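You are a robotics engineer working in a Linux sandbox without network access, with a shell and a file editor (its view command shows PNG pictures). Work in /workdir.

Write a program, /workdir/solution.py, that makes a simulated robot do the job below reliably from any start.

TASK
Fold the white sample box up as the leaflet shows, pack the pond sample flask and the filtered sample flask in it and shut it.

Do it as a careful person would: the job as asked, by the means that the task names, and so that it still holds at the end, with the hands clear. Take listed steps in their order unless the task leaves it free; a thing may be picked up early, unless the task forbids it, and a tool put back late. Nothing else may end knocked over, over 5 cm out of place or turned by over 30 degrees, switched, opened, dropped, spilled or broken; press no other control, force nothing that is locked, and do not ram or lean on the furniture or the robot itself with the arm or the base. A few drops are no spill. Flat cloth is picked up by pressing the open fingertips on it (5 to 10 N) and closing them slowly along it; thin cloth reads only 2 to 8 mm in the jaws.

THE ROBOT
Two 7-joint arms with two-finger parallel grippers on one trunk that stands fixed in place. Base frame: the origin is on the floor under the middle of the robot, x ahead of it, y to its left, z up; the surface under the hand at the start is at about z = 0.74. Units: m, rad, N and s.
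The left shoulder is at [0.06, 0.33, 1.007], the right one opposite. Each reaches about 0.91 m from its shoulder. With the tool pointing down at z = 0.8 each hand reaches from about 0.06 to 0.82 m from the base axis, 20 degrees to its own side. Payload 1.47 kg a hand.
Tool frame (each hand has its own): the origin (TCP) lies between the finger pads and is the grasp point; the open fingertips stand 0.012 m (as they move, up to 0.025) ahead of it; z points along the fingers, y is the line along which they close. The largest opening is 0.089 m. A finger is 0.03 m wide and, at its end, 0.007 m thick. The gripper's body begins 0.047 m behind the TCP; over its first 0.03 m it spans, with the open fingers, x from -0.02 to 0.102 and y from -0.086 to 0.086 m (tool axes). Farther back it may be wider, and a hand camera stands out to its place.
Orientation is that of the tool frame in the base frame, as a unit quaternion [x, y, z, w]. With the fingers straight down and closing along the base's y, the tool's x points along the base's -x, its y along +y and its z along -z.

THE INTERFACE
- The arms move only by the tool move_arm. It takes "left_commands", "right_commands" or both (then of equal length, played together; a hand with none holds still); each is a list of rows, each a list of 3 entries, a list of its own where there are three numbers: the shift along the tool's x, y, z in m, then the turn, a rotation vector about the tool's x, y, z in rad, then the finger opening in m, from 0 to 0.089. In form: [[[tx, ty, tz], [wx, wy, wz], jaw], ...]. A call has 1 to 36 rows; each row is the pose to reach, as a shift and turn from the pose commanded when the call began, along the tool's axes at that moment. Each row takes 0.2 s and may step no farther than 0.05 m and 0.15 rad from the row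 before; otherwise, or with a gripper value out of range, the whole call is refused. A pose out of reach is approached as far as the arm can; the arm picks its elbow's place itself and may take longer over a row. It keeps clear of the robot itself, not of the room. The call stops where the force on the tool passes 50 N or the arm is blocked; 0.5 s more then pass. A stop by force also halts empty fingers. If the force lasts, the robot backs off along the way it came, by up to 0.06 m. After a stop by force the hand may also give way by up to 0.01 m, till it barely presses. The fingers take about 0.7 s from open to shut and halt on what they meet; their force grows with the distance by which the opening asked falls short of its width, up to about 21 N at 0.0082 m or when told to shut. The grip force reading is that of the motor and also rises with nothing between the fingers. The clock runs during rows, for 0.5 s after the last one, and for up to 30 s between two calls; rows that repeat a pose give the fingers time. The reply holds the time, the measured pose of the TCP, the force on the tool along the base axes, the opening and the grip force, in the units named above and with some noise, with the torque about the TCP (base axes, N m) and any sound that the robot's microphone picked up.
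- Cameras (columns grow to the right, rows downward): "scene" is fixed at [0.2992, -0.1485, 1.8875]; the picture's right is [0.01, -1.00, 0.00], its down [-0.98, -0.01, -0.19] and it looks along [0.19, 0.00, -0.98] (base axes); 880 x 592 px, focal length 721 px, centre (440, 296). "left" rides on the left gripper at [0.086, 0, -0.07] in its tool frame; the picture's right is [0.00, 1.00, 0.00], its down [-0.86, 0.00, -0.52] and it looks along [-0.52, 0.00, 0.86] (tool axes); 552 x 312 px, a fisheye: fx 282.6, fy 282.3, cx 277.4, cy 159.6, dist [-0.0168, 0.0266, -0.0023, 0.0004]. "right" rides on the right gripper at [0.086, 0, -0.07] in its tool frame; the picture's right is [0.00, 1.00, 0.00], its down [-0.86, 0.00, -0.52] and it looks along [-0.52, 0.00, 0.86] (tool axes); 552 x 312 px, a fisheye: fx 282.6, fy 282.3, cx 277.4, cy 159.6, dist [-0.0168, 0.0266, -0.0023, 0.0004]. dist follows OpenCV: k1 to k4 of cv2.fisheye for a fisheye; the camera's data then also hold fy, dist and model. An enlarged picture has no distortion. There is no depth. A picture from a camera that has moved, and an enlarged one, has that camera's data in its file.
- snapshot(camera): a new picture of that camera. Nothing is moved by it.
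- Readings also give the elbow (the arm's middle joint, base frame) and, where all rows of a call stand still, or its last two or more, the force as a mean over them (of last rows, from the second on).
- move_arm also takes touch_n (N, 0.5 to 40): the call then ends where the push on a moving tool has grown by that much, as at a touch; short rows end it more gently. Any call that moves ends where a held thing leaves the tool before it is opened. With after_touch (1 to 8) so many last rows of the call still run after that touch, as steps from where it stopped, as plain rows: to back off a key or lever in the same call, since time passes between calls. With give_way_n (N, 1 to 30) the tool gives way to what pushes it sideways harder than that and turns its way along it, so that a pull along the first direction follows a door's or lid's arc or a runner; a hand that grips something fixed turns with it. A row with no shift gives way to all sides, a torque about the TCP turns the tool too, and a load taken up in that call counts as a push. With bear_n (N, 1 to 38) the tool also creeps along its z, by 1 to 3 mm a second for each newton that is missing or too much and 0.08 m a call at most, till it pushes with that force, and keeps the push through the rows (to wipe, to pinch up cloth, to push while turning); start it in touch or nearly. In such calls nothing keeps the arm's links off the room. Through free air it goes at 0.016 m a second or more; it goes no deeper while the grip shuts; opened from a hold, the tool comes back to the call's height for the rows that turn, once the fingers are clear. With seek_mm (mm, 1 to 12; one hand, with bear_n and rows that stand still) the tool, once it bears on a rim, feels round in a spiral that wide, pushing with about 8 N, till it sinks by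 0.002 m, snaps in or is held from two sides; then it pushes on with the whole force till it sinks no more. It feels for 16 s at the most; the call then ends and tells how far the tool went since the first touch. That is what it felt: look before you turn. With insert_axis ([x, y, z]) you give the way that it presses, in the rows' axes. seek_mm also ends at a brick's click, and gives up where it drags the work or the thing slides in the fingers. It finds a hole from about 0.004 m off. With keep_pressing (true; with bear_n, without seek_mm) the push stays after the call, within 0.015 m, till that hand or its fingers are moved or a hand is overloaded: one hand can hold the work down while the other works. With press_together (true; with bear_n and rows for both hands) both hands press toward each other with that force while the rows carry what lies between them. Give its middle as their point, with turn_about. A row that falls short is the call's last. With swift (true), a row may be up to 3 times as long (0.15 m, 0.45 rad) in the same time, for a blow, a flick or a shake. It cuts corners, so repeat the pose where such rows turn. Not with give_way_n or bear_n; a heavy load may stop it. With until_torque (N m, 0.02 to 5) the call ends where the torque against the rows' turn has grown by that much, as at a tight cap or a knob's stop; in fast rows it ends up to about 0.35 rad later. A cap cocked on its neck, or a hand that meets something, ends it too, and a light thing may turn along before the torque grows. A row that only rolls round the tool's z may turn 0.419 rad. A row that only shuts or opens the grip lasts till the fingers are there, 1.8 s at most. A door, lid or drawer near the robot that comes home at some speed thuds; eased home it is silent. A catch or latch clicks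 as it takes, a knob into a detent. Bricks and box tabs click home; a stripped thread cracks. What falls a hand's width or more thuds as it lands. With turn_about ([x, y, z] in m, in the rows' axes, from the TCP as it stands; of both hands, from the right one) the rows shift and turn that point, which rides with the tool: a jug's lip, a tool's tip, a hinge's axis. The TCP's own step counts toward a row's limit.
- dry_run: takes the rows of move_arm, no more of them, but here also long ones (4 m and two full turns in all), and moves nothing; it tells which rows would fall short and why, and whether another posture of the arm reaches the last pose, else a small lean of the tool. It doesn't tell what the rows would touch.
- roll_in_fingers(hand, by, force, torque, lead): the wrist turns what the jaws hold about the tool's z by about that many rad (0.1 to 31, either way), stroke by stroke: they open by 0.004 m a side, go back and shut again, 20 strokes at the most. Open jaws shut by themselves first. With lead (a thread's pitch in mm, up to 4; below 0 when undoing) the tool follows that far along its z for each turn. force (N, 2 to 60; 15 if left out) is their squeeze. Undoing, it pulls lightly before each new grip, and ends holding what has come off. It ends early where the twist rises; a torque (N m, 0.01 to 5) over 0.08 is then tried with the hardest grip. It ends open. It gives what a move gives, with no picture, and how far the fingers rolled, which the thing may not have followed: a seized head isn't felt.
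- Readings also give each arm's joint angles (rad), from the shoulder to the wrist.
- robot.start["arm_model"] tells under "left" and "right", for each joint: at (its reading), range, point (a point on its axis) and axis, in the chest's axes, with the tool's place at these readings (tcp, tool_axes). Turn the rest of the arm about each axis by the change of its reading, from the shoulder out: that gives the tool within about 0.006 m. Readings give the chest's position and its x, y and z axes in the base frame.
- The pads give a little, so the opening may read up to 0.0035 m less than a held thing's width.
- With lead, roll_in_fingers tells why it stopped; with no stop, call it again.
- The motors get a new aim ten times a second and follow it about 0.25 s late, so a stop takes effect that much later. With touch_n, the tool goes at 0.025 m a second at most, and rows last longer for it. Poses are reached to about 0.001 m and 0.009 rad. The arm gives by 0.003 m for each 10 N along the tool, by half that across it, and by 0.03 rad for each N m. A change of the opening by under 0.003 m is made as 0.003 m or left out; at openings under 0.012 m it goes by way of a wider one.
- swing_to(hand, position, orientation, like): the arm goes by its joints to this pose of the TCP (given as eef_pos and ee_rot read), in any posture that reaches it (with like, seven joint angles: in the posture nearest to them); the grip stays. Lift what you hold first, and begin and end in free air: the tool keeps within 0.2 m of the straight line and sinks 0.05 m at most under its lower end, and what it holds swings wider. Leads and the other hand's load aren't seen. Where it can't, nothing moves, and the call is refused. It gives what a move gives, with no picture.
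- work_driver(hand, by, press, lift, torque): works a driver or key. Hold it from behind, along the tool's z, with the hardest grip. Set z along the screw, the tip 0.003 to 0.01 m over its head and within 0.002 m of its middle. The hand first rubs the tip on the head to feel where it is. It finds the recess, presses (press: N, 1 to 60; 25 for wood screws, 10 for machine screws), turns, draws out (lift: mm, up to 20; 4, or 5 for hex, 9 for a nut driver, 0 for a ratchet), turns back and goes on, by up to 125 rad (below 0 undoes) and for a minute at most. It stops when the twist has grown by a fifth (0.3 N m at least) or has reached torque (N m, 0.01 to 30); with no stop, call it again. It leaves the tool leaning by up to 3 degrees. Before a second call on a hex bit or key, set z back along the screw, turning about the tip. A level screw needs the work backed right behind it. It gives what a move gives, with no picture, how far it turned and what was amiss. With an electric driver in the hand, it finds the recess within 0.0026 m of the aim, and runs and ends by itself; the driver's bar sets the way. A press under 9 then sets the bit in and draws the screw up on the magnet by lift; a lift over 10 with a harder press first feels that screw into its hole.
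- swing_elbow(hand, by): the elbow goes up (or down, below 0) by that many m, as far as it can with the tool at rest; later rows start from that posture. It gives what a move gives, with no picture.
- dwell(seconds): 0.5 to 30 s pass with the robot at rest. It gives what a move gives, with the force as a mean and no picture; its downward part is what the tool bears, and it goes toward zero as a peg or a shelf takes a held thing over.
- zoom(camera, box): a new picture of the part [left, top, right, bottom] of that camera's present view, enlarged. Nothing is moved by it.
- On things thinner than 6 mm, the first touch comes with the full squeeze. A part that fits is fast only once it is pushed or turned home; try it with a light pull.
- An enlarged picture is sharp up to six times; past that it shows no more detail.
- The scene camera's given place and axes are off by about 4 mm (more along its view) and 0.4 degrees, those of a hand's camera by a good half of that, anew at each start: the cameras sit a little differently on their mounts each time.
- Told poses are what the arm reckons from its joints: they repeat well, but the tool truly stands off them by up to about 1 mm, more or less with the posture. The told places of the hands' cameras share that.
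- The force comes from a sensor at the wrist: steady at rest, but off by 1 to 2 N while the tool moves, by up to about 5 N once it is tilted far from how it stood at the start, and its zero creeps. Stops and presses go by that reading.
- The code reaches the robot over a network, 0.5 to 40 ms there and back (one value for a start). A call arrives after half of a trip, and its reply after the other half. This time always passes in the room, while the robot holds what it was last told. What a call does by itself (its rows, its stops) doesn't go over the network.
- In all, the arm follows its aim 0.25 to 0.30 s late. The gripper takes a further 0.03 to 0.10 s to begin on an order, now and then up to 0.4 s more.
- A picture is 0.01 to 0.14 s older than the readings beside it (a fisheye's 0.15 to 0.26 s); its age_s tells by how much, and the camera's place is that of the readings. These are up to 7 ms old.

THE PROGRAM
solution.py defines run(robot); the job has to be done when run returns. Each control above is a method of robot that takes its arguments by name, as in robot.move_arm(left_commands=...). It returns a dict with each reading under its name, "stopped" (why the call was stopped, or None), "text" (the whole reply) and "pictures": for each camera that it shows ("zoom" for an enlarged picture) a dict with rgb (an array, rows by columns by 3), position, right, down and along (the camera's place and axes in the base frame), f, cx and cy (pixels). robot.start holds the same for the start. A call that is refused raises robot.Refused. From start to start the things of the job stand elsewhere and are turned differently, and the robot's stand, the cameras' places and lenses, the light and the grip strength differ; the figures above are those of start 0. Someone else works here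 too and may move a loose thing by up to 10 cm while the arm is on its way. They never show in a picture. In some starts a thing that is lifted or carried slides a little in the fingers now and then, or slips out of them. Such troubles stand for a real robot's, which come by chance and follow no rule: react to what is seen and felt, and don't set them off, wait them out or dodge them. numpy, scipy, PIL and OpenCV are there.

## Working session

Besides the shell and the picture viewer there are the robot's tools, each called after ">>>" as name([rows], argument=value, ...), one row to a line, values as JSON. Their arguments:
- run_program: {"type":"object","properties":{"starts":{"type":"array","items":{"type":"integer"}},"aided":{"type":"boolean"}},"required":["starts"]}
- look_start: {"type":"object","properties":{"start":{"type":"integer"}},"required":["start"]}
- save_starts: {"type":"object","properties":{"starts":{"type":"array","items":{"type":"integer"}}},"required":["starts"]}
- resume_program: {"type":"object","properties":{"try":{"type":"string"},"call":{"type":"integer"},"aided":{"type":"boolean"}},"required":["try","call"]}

Start 0 reads:
time: 0.0
left_eef_pos: [0.3892, 0.5581, 1.0536]
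left_ee_rot: [0.0, 1.0, 0.0, 0.0]
left_wrist_force: [0.0, 0.0, 0.0]
left_moment: [0.0, 0.0, 0.0]
left_finger_gap: 0.0889
left_grasp_force: 0.1
left_joint angles: [-0.583, -0.267, -0.019, 2.07, -0.005, 1.339, 2.541]
left_elbow: [0.0371, 0.3161, 1.3029]
right_eef_pos: [0.4076, -0.218, 1.0756]
right_ee_rot: [-0.001, 1.0, -0.001, -0.001]
right_wrist_force: [0.0, 0.0, 0.0]
right_moment: [0.0, 0.0, 0.0]
right_finger_gap: 0.0889
right_grasp_force: 0.0
right_joint angles: [1.365, -0.604, -0.773, 2.086, -0.408, 1.52, -2.431]
right_elbow: [0.0679, -0.47, 1.2701]
chest position: [-0.0001, 0.0001, 1.0068]
chest axes: [[1.0, 0.0004, 0.0], [-0.0004, 1.0, 0.0], [0.0, 0.0, 1.0]]
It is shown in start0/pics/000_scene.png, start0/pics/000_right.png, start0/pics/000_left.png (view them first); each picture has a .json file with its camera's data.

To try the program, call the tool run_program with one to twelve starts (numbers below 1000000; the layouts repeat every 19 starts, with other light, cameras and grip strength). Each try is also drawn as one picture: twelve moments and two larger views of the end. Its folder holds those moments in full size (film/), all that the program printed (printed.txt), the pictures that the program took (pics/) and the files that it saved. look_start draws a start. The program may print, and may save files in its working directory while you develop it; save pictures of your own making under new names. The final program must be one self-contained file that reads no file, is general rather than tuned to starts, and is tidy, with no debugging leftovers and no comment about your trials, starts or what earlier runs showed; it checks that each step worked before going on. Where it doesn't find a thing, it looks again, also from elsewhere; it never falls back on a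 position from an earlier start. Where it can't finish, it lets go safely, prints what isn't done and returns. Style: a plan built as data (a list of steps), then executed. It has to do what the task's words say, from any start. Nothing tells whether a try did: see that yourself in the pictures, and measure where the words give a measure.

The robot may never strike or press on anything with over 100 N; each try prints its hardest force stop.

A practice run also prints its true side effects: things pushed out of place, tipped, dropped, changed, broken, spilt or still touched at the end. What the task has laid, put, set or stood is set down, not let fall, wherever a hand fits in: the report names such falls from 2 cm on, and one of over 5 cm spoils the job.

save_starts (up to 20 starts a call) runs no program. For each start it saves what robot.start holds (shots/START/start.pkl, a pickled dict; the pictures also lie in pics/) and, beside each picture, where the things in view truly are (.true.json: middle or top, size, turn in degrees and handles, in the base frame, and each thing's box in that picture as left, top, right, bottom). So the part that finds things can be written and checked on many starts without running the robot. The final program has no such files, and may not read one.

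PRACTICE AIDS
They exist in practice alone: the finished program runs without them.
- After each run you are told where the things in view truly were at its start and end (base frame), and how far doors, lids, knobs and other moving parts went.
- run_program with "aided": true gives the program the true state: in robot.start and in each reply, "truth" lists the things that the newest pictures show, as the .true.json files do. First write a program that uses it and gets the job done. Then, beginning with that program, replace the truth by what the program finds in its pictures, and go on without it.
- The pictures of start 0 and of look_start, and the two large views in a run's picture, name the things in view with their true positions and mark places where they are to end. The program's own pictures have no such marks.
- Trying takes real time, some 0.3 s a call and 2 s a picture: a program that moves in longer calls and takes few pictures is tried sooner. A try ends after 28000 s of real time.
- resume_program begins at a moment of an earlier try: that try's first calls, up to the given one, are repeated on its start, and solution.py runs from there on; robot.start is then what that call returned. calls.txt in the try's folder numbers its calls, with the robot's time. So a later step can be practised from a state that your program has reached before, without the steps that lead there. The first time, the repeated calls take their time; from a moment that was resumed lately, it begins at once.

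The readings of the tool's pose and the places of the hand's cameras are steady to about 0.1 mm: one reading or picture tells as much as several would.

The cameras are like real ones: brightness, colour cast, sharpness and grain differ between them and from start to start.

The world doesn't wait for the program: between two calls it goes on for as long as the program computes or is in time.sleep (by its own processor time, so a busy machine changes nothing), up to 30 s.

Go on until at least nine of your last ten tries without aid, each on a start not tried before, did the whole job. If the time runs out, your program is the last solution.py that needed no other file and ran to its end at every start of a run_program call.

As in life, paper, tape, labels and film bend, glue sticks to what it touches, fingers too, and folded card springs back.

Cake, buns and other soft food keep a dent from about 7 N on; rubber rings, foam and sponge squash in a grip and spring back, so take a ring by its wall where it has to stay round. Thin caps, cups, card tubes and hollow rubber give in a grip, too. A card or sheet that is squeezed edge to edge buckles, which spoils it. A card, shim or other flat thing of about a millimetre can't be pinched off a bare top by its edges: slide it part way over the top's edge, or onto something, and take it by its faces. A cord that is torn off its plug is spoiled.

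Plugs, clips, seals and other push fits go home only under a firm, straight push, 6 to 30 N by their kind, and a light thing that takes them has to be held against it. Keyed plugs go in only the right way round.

```bash
cd /workdir; ls -laR . | head -60; cat start0/pics/*.json; nproc; free -g; python3 -V; pip list 2>/dev/null | head -60
```

```text
.:
total 16
drwxr-xr-x  4 agent agent 4096 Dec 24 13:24 .
drwxr-xr-x 22 root  root  4096 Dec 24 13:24 ..
drwxr-xr-x  2 agent agent 4096 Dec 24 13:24 pics
drwxr-xr-x  3 agent agent 4096 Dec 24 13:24 start0

./pics:
total 8
drwxr-xr-x 2 agent agent 4096 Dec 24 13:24 .
drwxr-xr-x 4 agent agent 4096 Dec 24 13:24 ..

./start0:
total 12
drwxr-xr-x 3 agent agent 4096 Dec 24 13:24 .
drwxr-xr-x 4 agent agent 4096 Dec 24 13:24 ..
drwxr-xr-x 2 agent agent 4096 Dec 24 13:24 pics

./start0/pics:
total 1292
drwxr-xr-x 2 agent agent   4096 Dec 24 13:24 .
drwxr-xr-x 3 agent agent   4096 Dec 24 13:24 ..
-rw-r--r-- 1 agent agent    268 Jan  1  1970 000_left.json
-rw-r--r-- 1 agent agent 243149 Jan  1  1970 000_left.png
-rw-r--r-- 1 agent agent    275 Jan  1  1970 000_right.json
-rw-r--r-- 1 agent agent 232387 Jan  1  1970 000_right.png
-rw-r--r-- 1 agent agent    195 Jan  1  1970 000_scene.json
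-rw-r--r-- 1 agent agent 820565 Jan  1  1970 000_scene.png
{"position": [0.3039, 0.5578, 1.1231], "right": [-0.0007, 1.0, -0.0], "down": [0.856, 0.0006, 0.5171], "along": [0.5171, 0.0003, -0.856], "f": 282.6, "cx": 277.4, "cy": 159.6, "fy": 282.3, "dist": [-0.0168, 0.0266, -0.0023, 0.0004], "model": "fisheye", "age_s": 0.201}{"position": [0.3218, -0.2179, 1.1454], "right": [-0.0013, 1.0, -0.0016], "down": [0.8565, 0.0019, 0.5161], "along": [0.5161, -0.0007, -0.8565], "f": 282.6, "cx": 277.4, "cy": 159.6, "fy": 282.3, "dist": [-0.0168, 0.0266, -0.0023, 0.0004], "model": "fisheye", "age_s": 0.222}{"position": [0.2992, -0.1485, 1.8875], "right": [0.0052, -1.0, 0.0], "down": [-0.9816, -0.0051, -0.1908], "along": [0.1908, 0.001, -0.9816], "f": 720.8, "cx": 440.0, "cy": 296.0, "age_s": 0.055}2
               total        used        free      shared  buff/cache   available
Mem:               3           0           3           0           0           3
Swap:              0           0           0
Python 3.13.15
```

View /workdir/start0/pics/000_scene.png

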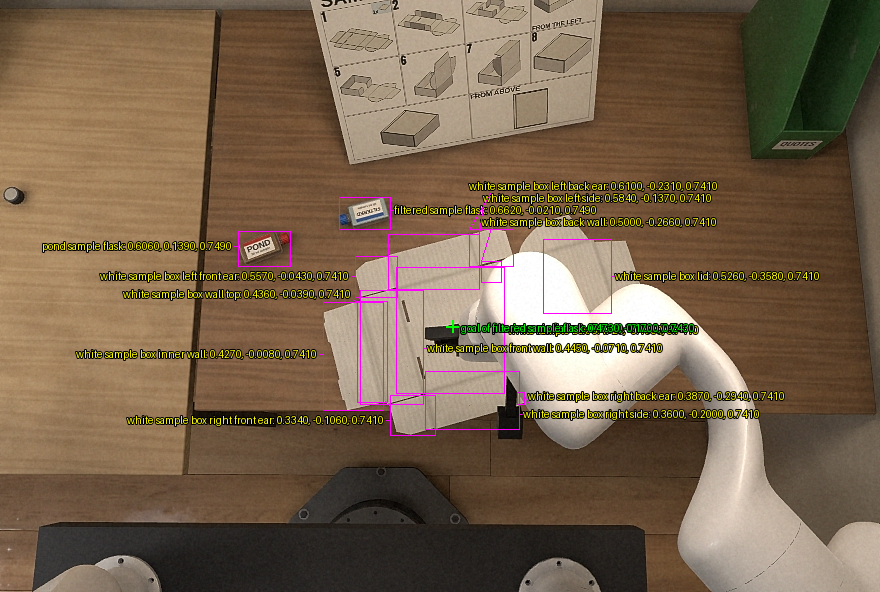

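View /workdir/start0/pics/000_right.png

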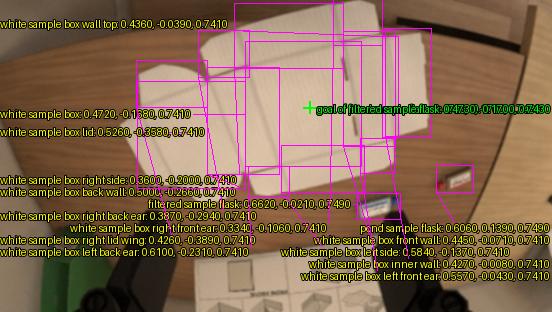

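View /workdir/start0/pics/000_left.png

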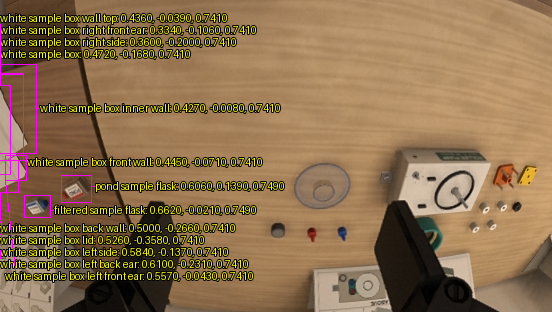

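>>> save_starts(starts=[0,1,2,3,4,5,6,7,8,9,10,11,12,13,14,15,16,17,18])

```text
shots/0: start.pkl, pics/000_scene.true.json, pics/000_right.true.json, pics/000_left.true.json
shots/1: start.pkl, pics/000_scene.true.json, pics/000_right.true.json, pics/000_left.true.json
shots/2: start.pkl, pics/000_scene.true.json, pics/000_right.true.json, pics/000_left.true.json
shots/3: start.pkl, pics/000_scene.true.json, pics/000_right.true.json, pics/000_left.true.json
shots/4: start.pkl, pics/000_scene.true.json, pics/000_right.true.json, pics/000_left.true.json
shots/5: start.pkl, pics/000_scene.true.json, pics/000_right.true.json, pics/000_left.true.json
shots/6: start.pkl, pics/000_scene.true.json, pics/000_right.true.json, pics/000_left.true.json
shots/7: start.pkl, pics/000_scene.true.json, pics/000_right.true.json, pics/000_left.true.json
shots/8: start.pkl, pics/000_scene.true.json, pics/000_right.true.json, pics/000_left.true.json
shots/9: start.pkl, pics/000_scene.true.json, pics/000_right.true.json, pics/000_left.true.json
shots/10: start.pkl, pics/000_scene.true.json, pics/000_right.true.json, pics/000_left.true.json
shots/11: start.pkl, pics/000_scene.true.json, pics/000_right.true.json, pics/000_left.true.json
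shots/12: start.pkl, pics/000_scene.true.json, pics/000_right.true.json, pics/000_left.true.json
shots/13: start.pkl, pics/000_scene.true.json, pics/000_right.true.json, pics/000_left.true.json
shots/14: start.pkl, pics/000_scene.true.json, pics/000_right.true.json, pics/000_left.true.json
shots/15: start.pkl, pics/000_scene.true.json, pics/000_right.true.json, pics/000_left.true.json
shots/16: start.pkl, pics/000_scene.true.json, pics/000_right.true.json, pics/000_left.true.json
shots/17: start.pkl, pics/000_scene.true.json, pics/000_right.true.json, pics/000_left.true.json
shots/18: start.pkl, pics/000_scene.true.json, pics/000_right.true.json, pics/000_left.true.json
```

```bash
cd /workdir; ls -R shots | head -30; python3 -c "
import numpy, scipy, cv2, PIL; print(numpy.__version__, scipy.__version__, cv2.__version__, PIL.__version__)"; python3 -c "import matplotlib; print(matplotlib.__version__)"; cat shots/0/pics/*scene.true.json
```

```text
shots:
0
1
10
11
12
13
14
15
16
17
18
2
3
4
5
6
7
8
9

shots/0:
pics
start.pkl

shots/0/pics:
000_left.json
000_left.png
000_left.true.json
000_right.json
2.3.5 1.16.1 4.12.0 12.3.0
{"time_s": 0.0, "things": [{"name": "white sample box", "centre": [0.472, -0.168, 0.741], "size": [0.173, 0.143, 0.003], "yaw": -164.0, "tilt": 0, "foot_top_z": [0.74, 0.743], "box": [396, 267, 504, 393]}, {"name": "pond sample flask", "centre": [0.606, 0.139, 0.749], "size": [0.081, 0.038, 0.018], "yaw": -68.0, "tilt": 0, "foot_top_z": [0.74, 0.758], "box": [238, 231, 290, 266]}, {"name": "white sample box inside", "top": [0.473, -0.17, 0.743], "size": [0.146, 0.106], "yaw": -164.0}, {"name": "filtered sample flask", "centre": [0.662, -0.021, 0.749], "size": [0.081, 0.038, 0.018], "yaw": 106.0, "tilt": 0, "foot_top_z": [0.74, 0.758], "box": [339,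 197, 390, 229]}, {"name": "white sample box right side", "centre": [0.36, -0.2, 0.741], "moves": "turns", "axis": [-0.27, 0.96, 0.0], "pivot": [0.389, -0.192, 0.741], "now": -0.0, "shut_open": [90.0, 0.0], "box": [425, 371, 519, 429]}, {"name": "white sample box right back ear", "centre": [0.387, -0.294, 0.741], "handles": [[0.397, -0.314, 0.741]], "moves": "turns", "axis": [-0.96, -0.27, 0.0], "pivot": [0.378, -0.265, 0.741], "now": 0.0, "shut_open": [90.0, 0.0], "box": [517, 392, 524, 404]}, {"name": "white sample box back wall", "centre": [0.5, -0.266, 0.741], "moves": "turns", "axis": [-0.96, -0.27, 0.0], "pivot": [0.492, -0.237, 0.741], "now": -0.0, "shut_open": [90.0, 0.0], "box": [481, 261, 501, 282]}, {"name": "white sample box right front ear", "centre": [0.334, -0.106, 0.741], "handles": [[0.332, -0.083, 0.741]], "moves": "turns", "axis": [0.96, 0.27, 0.0], "pivot": [0.341, -0.134, 0.741], "now": -0.0, "shut_open": [90.0, 0.0], "box": [390, 395, 435, 435]}, {"name": "white sample box front wall", "centre": [0.445, -0.071, 0.741], "moves": "turns", "axis": [0.96, 0.27, 0.0], "pivot": [0.453, -0.099, 0.741], "now": -0.0, "shut_open": [90.0, 0.0], "box": [360, 290, 423, 404]}, {"name": "white sample box right lid wing", "centre": [0.426, -0.389, 0.741], "handles": [[0.41, -0.409, 0.741]], "moves": "turns", "axis": [-0.27, 0.96, 0.0], "pivot": [0.447, -0.38, 0.741], "now": 0.0, "shut_open": [90.0, 0.0]}, {"name": "white sample box wall top", "centre": [0.436, -0.039, 0.741], "moves": "turns", "axis": [0.96, 0.27, 0.0], "pivot": [0.437, -0.042, 0.741], "now": -0.0, "shut_open": [90.0, 0.0], "box": [357, 301, 387, 402]}, {"name": "white sample box lid", "centre": [0.526, -0.358, 0.741], "moves": "turns", "axis": [-0.96, -0.27, 0.0], "pivot": [0.508, -0.294, 0.741],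 "now": -0.0, "shut_open": [90.0, 0.0], "box": [543, 239, 611, 313]}, {"name": "white sample box left side", "centre": [0.584, -0.137, 0.741], "moves": "turns", "axis": [0.27, -0.96, 0.0], "pivot": [0.555, -0.145, 0.741], "now": -0.0, "shut_open": [90.0, 0.0], "box": [388, 234, 479, 289]}, {"name": "white sample box left back ear", "centre": [0.61, -0.231, 0.741], "handles": [[0.605, -0.255, 0.741]], "moves": "turns", "axis": [-0.96, -0.27, 0.0], "pivot": [0.603, -0.202, 0.741], "now": 0.0, "shut_open": [90.0, 0.0], "box": [469, 229, 513, 266]}, {"name": "white sample box inner wall", "centre": [0.427, -0.008, 0.741], "handles": [[0.421, 0.013, 0.741]], "moves": "turns", "axis": [0.96, 0.27, 0.0], "pivot": [0.435, -0.036, 0.741], "now": -0.0, "shut_open": [90.0, 0.0], "box": [323, 302, 383, 410]}, {"name": "white sample box left front ear", "centre": [0.557, -0.043, 0.741], "handles": [[0.54, -0.024, 0.741]], "moves": "turns", "axis": [0.96, 0.27, 0.0], "pivot": [0.566, -0.071, 0.741], "now": -0.0, "shut_open": [90.0, 0.0], "box": [355, 256, 397, 297]}]}Traceback (most recent call last):
  File "<string>", line 1, in <module>
    import matplotlib; print(matplotlib.__version__)
    ^^^^^^^^^^^^^^^^^
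ModuleNotFoundError: No module named 'matplotlib'
```

```bash
cd /workdir; python3 -c "
import json,pickle
for s in range(19):
    t=json.load(open(f'shots/{s}/pics/000_scene.true.json'))
    d={x['name']:x for x in t['things']}
    st=pickle.load(open(f'shots/{s}/start.pkl','rb'))
    print(s,[ (k[:14],v.get('centre'),v.get('size'),v.get('yaw')) for k,v in d.items() if 'yaw' in v and 'centre' in v], st['left_eef_pos'],st['right_eef_pos'])
print(st.keys())
for k,v in st.items():
    if k!='pictures': print(k,v)
"
python3 -c "
from PIL import Image
ims=[Image.open(f'/workdir/shots/{s}/pics/000_scene.png') for s in range(19)]
for k in range(0,19,6):
    W=Image.new('RGB',(880*2,592*3))
    for i,im in enumerate(ims[k:k+6]): W.paste(im,((i%2)*880,(i//2)*592))
    W.save(f'/workdir/m{k}.png')
"
```

```text
0 [('white sample b', [0.472, -0.168, 0.741], [0.173, 0.143, 0.003], -164.0), ('pond sample fl', [0.606, 0.139, 0.749], [0.081, 0.038, 0.018], -68.0), ('filtered sampl', [0.662, -0.021, 0.749], [0.081, 0.038, 0.018], 106.0)] [0.3892, 0.5581, 1.0536] [0.4076, -0.218, 1.0756]
1 [('white sample b', [0.579, -0.029, 0.741], [0.173, 0.143, 0.003], 144.0), ('pond sample fl', [0.485, 0.226, 0.749], [0.081, 0.038, 0.018], 130.0), ('filtered sampl', [0.749, 0.177, 0.749], [0.081, 0.038, 0.018], -43.0)] [0.5623, 0.3518, 1.0247] [0.4435, -0.1329, 0.9877]
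2 [('white sample b', [0.54, -0.271, 0.741], [0.173, 0.143, 0.003], 5.0), ('pond sample fl', [0.468, 0.127, 0.749], [0.081, 0.038, 0.018], -26.0), ('filtered sampl', [0.574, 0.115, 0.749], [0.081, 0.038, 0.018], 139.0)] [0.45, 0.1078, 1.03] [0.461, -0.3584, 1.0087]
3 [('white sample b', [0.537, -0.103, 0.741], [0.173, 0.143, 0.003], 142.0), ('pond sample fl', [0.625, 0.149, 0.749], [0.081, 0.038, 0.018], -161.0), ('filtered sampl', [0.412, 0.081, 0.749], [0.081, 0.038, 0.018], 90.0)] [0.4239, 0.1867, 1.0732] [0.4365, -0.153, 1.0114]
4 [('white sample b', [0.599, -0.134, 0.741], [0.173, 0.143, 0.003], 170.0), ('pond sample fl', [0.425, 0.187, 0.749], [0.081, 0.038, 0.018], -114.0), ('filtered sampl', [0.431, 0.067, 0.749], [0.081, 0.038, 0.018], -102.0), ('box leaflet', [0.862, -0.125, 0.873], [0.42, 0.193, 0.265], -91.0)] [0.4463, 0.1216, 1.0341] [0.6149, -0.238, 0.9782]
5 [('white sample b', [0.465, -0.067, 0.741], [0.173, 0.143, 0.003], 173.0), ('pond sample fl', [0.419, 0.195, 0.749], [0.081, 0.038, 0.018], 11.0), ('filtered sampl', [0.614, 0.2, 0.749], [0.081, 0.038, 0.018], 89.0)] [0.4135, 0.2078, 1.049] [0.4326, -0.1646, 1.0034]
6 [('white sample b', [0.519, -0.224, 0.741], [0.173, 0.143, 0.003], 154.0), ('pond sample fl', [0.468, 0.059, 0.749], [0.081, 0.038, 0.018], 55.0), ('filtered sampl', [0.364, -0.008, 0.749], [0.081, 0.038, 0.018], 162.0)] [0.4507, 0.1069, 0.9902] [0.49, -0.4463, 0.9778]
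7 [('white sample b', [0.51, -0.201, 0.741], [0.173, 0.143, 0.003], -152.0), ('pond sample fl', [0.517, 0.107, 0.749], [0.081, 0.038, 0.018], 128.0), ('filtered sampl', [0.629, 0.042, 0.749], [0.081, 0.038, 0.018], 58.0)] [0.4458, 0.1254, 1.0004] [0.4265, -0.2429, 1.063]
8 [('white sample b', [0.537, 0.027, 0.741], [0.173, 0.143, 0.003], -168.0), ('pond sample fl', [0.729, 0.17, 0.749], [0.081, 0.038, 0.018], -31.0), ('filtered sampl', [0.769, 0.263, 0.749], [0.081, 0.038, 0.018], 21.0)] [0.3966, 0.2387, 1.0507] [0.3812, -0.0902, 1.0821]
9 [('white sample b', [0.422, -0.188, 0.741], [0.173, 0.143, 0.003], -147.0), ('pond sample fl', [0.624, 0.024, 0.749], [0.081, 0.038, 0.018], 70.0), ('filtered sampl', [0.406, 0.077, 0.749], [0.081, 0.038, 0.018], 51.0)] [0.4602, 0.0511, 0.9904] [0.5437, -0.3134, 0.9795]
10 [('white sample b', [0.524, -0.006, 0.741], [0.173, 0.143, 0.003], -163.0), ('pond sample fl', [0.548, 0.328, 0.749], [0.081, 0.038, 0.018], -94.0), ('filtered sampl', [0.714, 0.202, 0.749], [0.081, 0.038, 0.018], 174.0)] [0.4541, 0.2805, 1.0137] [0.4992, -0.0526, 1.0226]
11 [('white sample b', [0.531, -0.184, 0.741], [0.173, 0.143, 0.003], -158.0), ('pond sample fl', [0.422, 0.18, 0.749], [0.081, 0.038, 0.018], 166.0), ('filtered sampl', [0.645, 0.091, 0.749], [0.081, 0.038, 0.018], -164.0)] [0.4464, 0.1233, 1.0117] [0.3932, -0.2435, 1.0705]
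12 [('white sample b', [0.579, -0.062, 0.741], [0.173, 0.143, 0.003], 170.0), ('pond sample fl', [0.435, 0.165, 0.749], [0.081, 0.038, 0.018], 178.0), ('filtered sampl', [0.638, 0.207, 0.749], [0.081, 0.038, 0.018], 169.0)] [0.4252, 0.1824, 1.0557] [0.4836, -0.1699, 0.9857]
13 [('white sample b', [0.59, -0.145, 0.741], [0.173, 0.143, 0.003], -167.0), ('pond sample fl', [0.466, 0.214, 0.749], [0.081, 0.038, 0.018], 58.0), ('filtered sampl', [0.707, 0.106, 0.749], [0.081, 0.038, 0.018], -17.0)] [0.5785, 0.2523, 0.9793] [0.453, -0.2041, 0.9986]
14 [('white sample b', [0.482, -0.246, 0.741], [0.173, 0.143, 0.003], 153.0), ('pond sample fl', [0.409, 0.017, 0.749], [0.081, 0.038, 0.018], -120.0), ('filtered sampl', [0.572, 0.055, 0.749], [0.081, 0.038, 0.018], 87.0)] [0.4518, 0.1022, 0.9816] [0.4752, -0.3714, 1.0178]
15 [('white sample b', [0.538, -0.154, 0.741], [0.173, 0.143, 0.003], 119.0), ('pond sample fl', [0.417, 0.073, 0.749], [0.081, 0.038, 0.018], 74.0), ('filtered sampl', [0.535, 0.161, 0.749], [0.081, 0.038, 0.018], 107.0)] [0.454, 0.1984, 1.0181] [0.4525, -0.2202, 0.9907]
16 [('white sample b', [0.556, -0.119, 0.741], [0.173, 0.143, 0.003], 180.0), ('pond sample fl', [0.41, 0.19, 0.749], [0.081, 0.038, 0.018], -91.0), ('filtered sampl', [0.585, 0.193, 0.749], [0.081, 0.038, 0.018], -75.0)] [0.415, 0.2062, 1.0283] [0.4264, -0.1793, 1.0736]
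17 [('white sample b', [0.529, -0.062, 0.741], [0.173, 0.143, 0.003], -172.0), ('pond sample fl', [0.551, 0.222, 0.749], [0.081, 0.038, 0.018], -119.0), ('filtered sampl', [0.663, 0.162, 0.749], [0.081, 0.038, 0.018], -19.0)] [0.3962, 0.2388, 1.04] [0.442, -0.139, 0.9829]
18 [('white sample b', [0.616, -0.218, 0.741], [0.173, 0.143, 0.003], -177.0), ('pond sample fl', [0.501, 0.155, 0.749], [0.081, 0.038, 0.018], -98.0), ('filtered sampl', [0.7, 0.105, 0.749], [0.081, 0.038, 0.018], 33.0)] [0.3721, 0.5806, 1.0814] [0.4576, -0.2108, 0.9981]
dict_keys(['stopped', 'text', 'time', 'left_eef_pos', 'left_ee_rot', 'left_wrist_force', 'left_moment', 'left_finger_gap', 'left_grasp_force', 'left_joint angles', 'left_elbow', 'right_eef_pos', 'right_ee_rot', 'right_wrist_force', 'right_moment', 'right_finger_gap', 'right_grasp_force', 'right_joint angles', 'right_elbow', 'chest position', 'chest axes', 'pictures', 'arm_model'])
stopped None
text time: 0.0
left_eef_pos: [0.3721, 0.5806, 1.0814]
left_ee_rot: [0.0, 1.0, 0.0, 0.0]
left_wrist_force: [0.0, 0.0, 0.0]
left_moment: [0.0, 0.0, 0.0]
left_finger_gap: 0.0888
left_grasp_force: 0.1
left_joint angles: [-0.862, -0.269, 0.159, 1.988, 0.044, 1.419, 2.426]
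left_elbow: [0.048, 0.303, 1.303]
right_eef_pos: [0.4576, -0.2108, 0.9981]
right_ee_rot: [0.0, 1.0, 0.001, 0.0]
right_wrist_force: [0.0, 0.0, 0.0]
right_moment: [0.0, 0.0, 0.0]
right_finger_gap: 0.0888
right_grasp_force: 0.0
right_joint angles: [1.607, -0.545, -1.107, 2.138, -0.499, 1.304, -2.431]
right_elbow: [0.112, -0.46, 1.2701]
chest position: [-0.0001, -0.0001, 1.007]
chest axes: [[1.0, 0.0004, 0.0], [-0.0004, 1.0, 0.0], [0.0, 0.0, 1.0]]
time 0.0
left_eef_pos [0.3721, 0.5806, 1.0814]
left_ee_rot [0.0, 1.0, 0.0, 0.0]
left_wrist_force [0.0, 0.0, 0.0]
left_moment [0.0, 0.0, 0.0]
left_finger_gap 0.0888
left_grasp_force 0.1
left_joint angles [-0.862, -0.269, 0.159, 1.988, 0.044, 1.419, 2.426]
left_elbow [0.048, 0.303, 1.303]
right_eef_pos [0.4576, -0.2108, 0.9981]
right_ee_rot [0.0, 1.0, 0.001, 0.0]
right_wrist_force [0.0, 0.0, 0.0]
right_moment [0.0, 0.0, 0.0]
right_finger_gap 0.0888
right_grasp_force 0.0
right_joint angles [1.607, -0.545, -1.107, 2.138, -0.499, 1.304, -2.431]
right_elbow [0.112, -0.46, 1.2701]
chest position [-0.0001, -0.0001, 1.007]
chest axes [[1.0, 0.0004, 0.0], [-0.0004, 1.0, 0.0], [0.0, 0.0, 1.0]]
arm_model {'left': {'at': [-0.86202, -0.26878, 0.15865, 1.98793, 0.04311, 1.4193, 2.42548], 'range': [[-3.05433, 3.05433], [-2.02458, 2.05949], [-3.05433, 3.05433], [-0.05236, 3.15905], [-3.05433, 3.05433], [-1.65806, 3.10669], [-3.05433, 3.05433]], 'point': [[0.06, 0.33, 0.0], [0.06, 0.33, 0.0], [0.0093, 0.2709, 0.2825], [0.0482, 0.3035, 0.2962], [0.3147, 0.5307, 0.3211], [0.3147, 0.5307, 0.3211], [0.3721, 0.5805, 0.2242]], 'axis': [[0.0, 0.0, -1.0], [-0.7591, 0.6509, 0.0], [0.1729, 0.2016, -0.9641], [-0.6505, 0.7583, 0.0419], [-0.7462, -0.6484, 0.1508], [-0.656, 0.7548, -0.0006], [-0.0005, 0.0003, 1.0]], 'slides': [False, False, False, False, False, False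, False], 'tcp': [0.3722, 0.5805, 0.0744], 'tool_axes': [[-1.0, 0.0007, -0.0005], [0.0007, 1.0, -0.0003], [0.0005, -0.0003, -1.0]]}, 'right': {'at': [1.60727, -0.54454, -1.10584, 2.1389, -0.49934, 1.30306, -2.43177], 'range': [[-3.05433, 3.05433], [-2.02458, 2.05949], [-3.05433, 3.05433], [-0.05236, 3.15905], [-3.05433, 3.05433], [-1.65806, 3.10669], [-3.05433, 3.05433]], 'point': [[0.06, -0.33, 0.0], [0.06, -0.33, 0.0], [0.0655, -0.4817, 0.2506], [0.1117, -0.4599, 0.2628], [0.4, -0.2609, 0.2378], [0.4, -0.2609, 0.2378], [0.4575, -0.2112, 0.1409]], 'axis': [[0.0, 0.0, 1.0], [-0.9993, -0.0364, 0.0], [0.0189, -0.5177, 0.8554], [-0.476, 0.7477, 0.463], [0.731, 0.6291, -0.2644], [-0.652, 0.7582, 0.0014], [-0.0008, 0.0012, -1.0]], 'slides': [False, False, False, False, False, False, False], 'tcp': [0.4574, -0.211, -0.0089], 'tool_axes': [[-1.0, -0.0004, 0.0008], [-0.0004, 1.0, 0.0012], [-0.0008, 0.0012, -1.0]]}}
```

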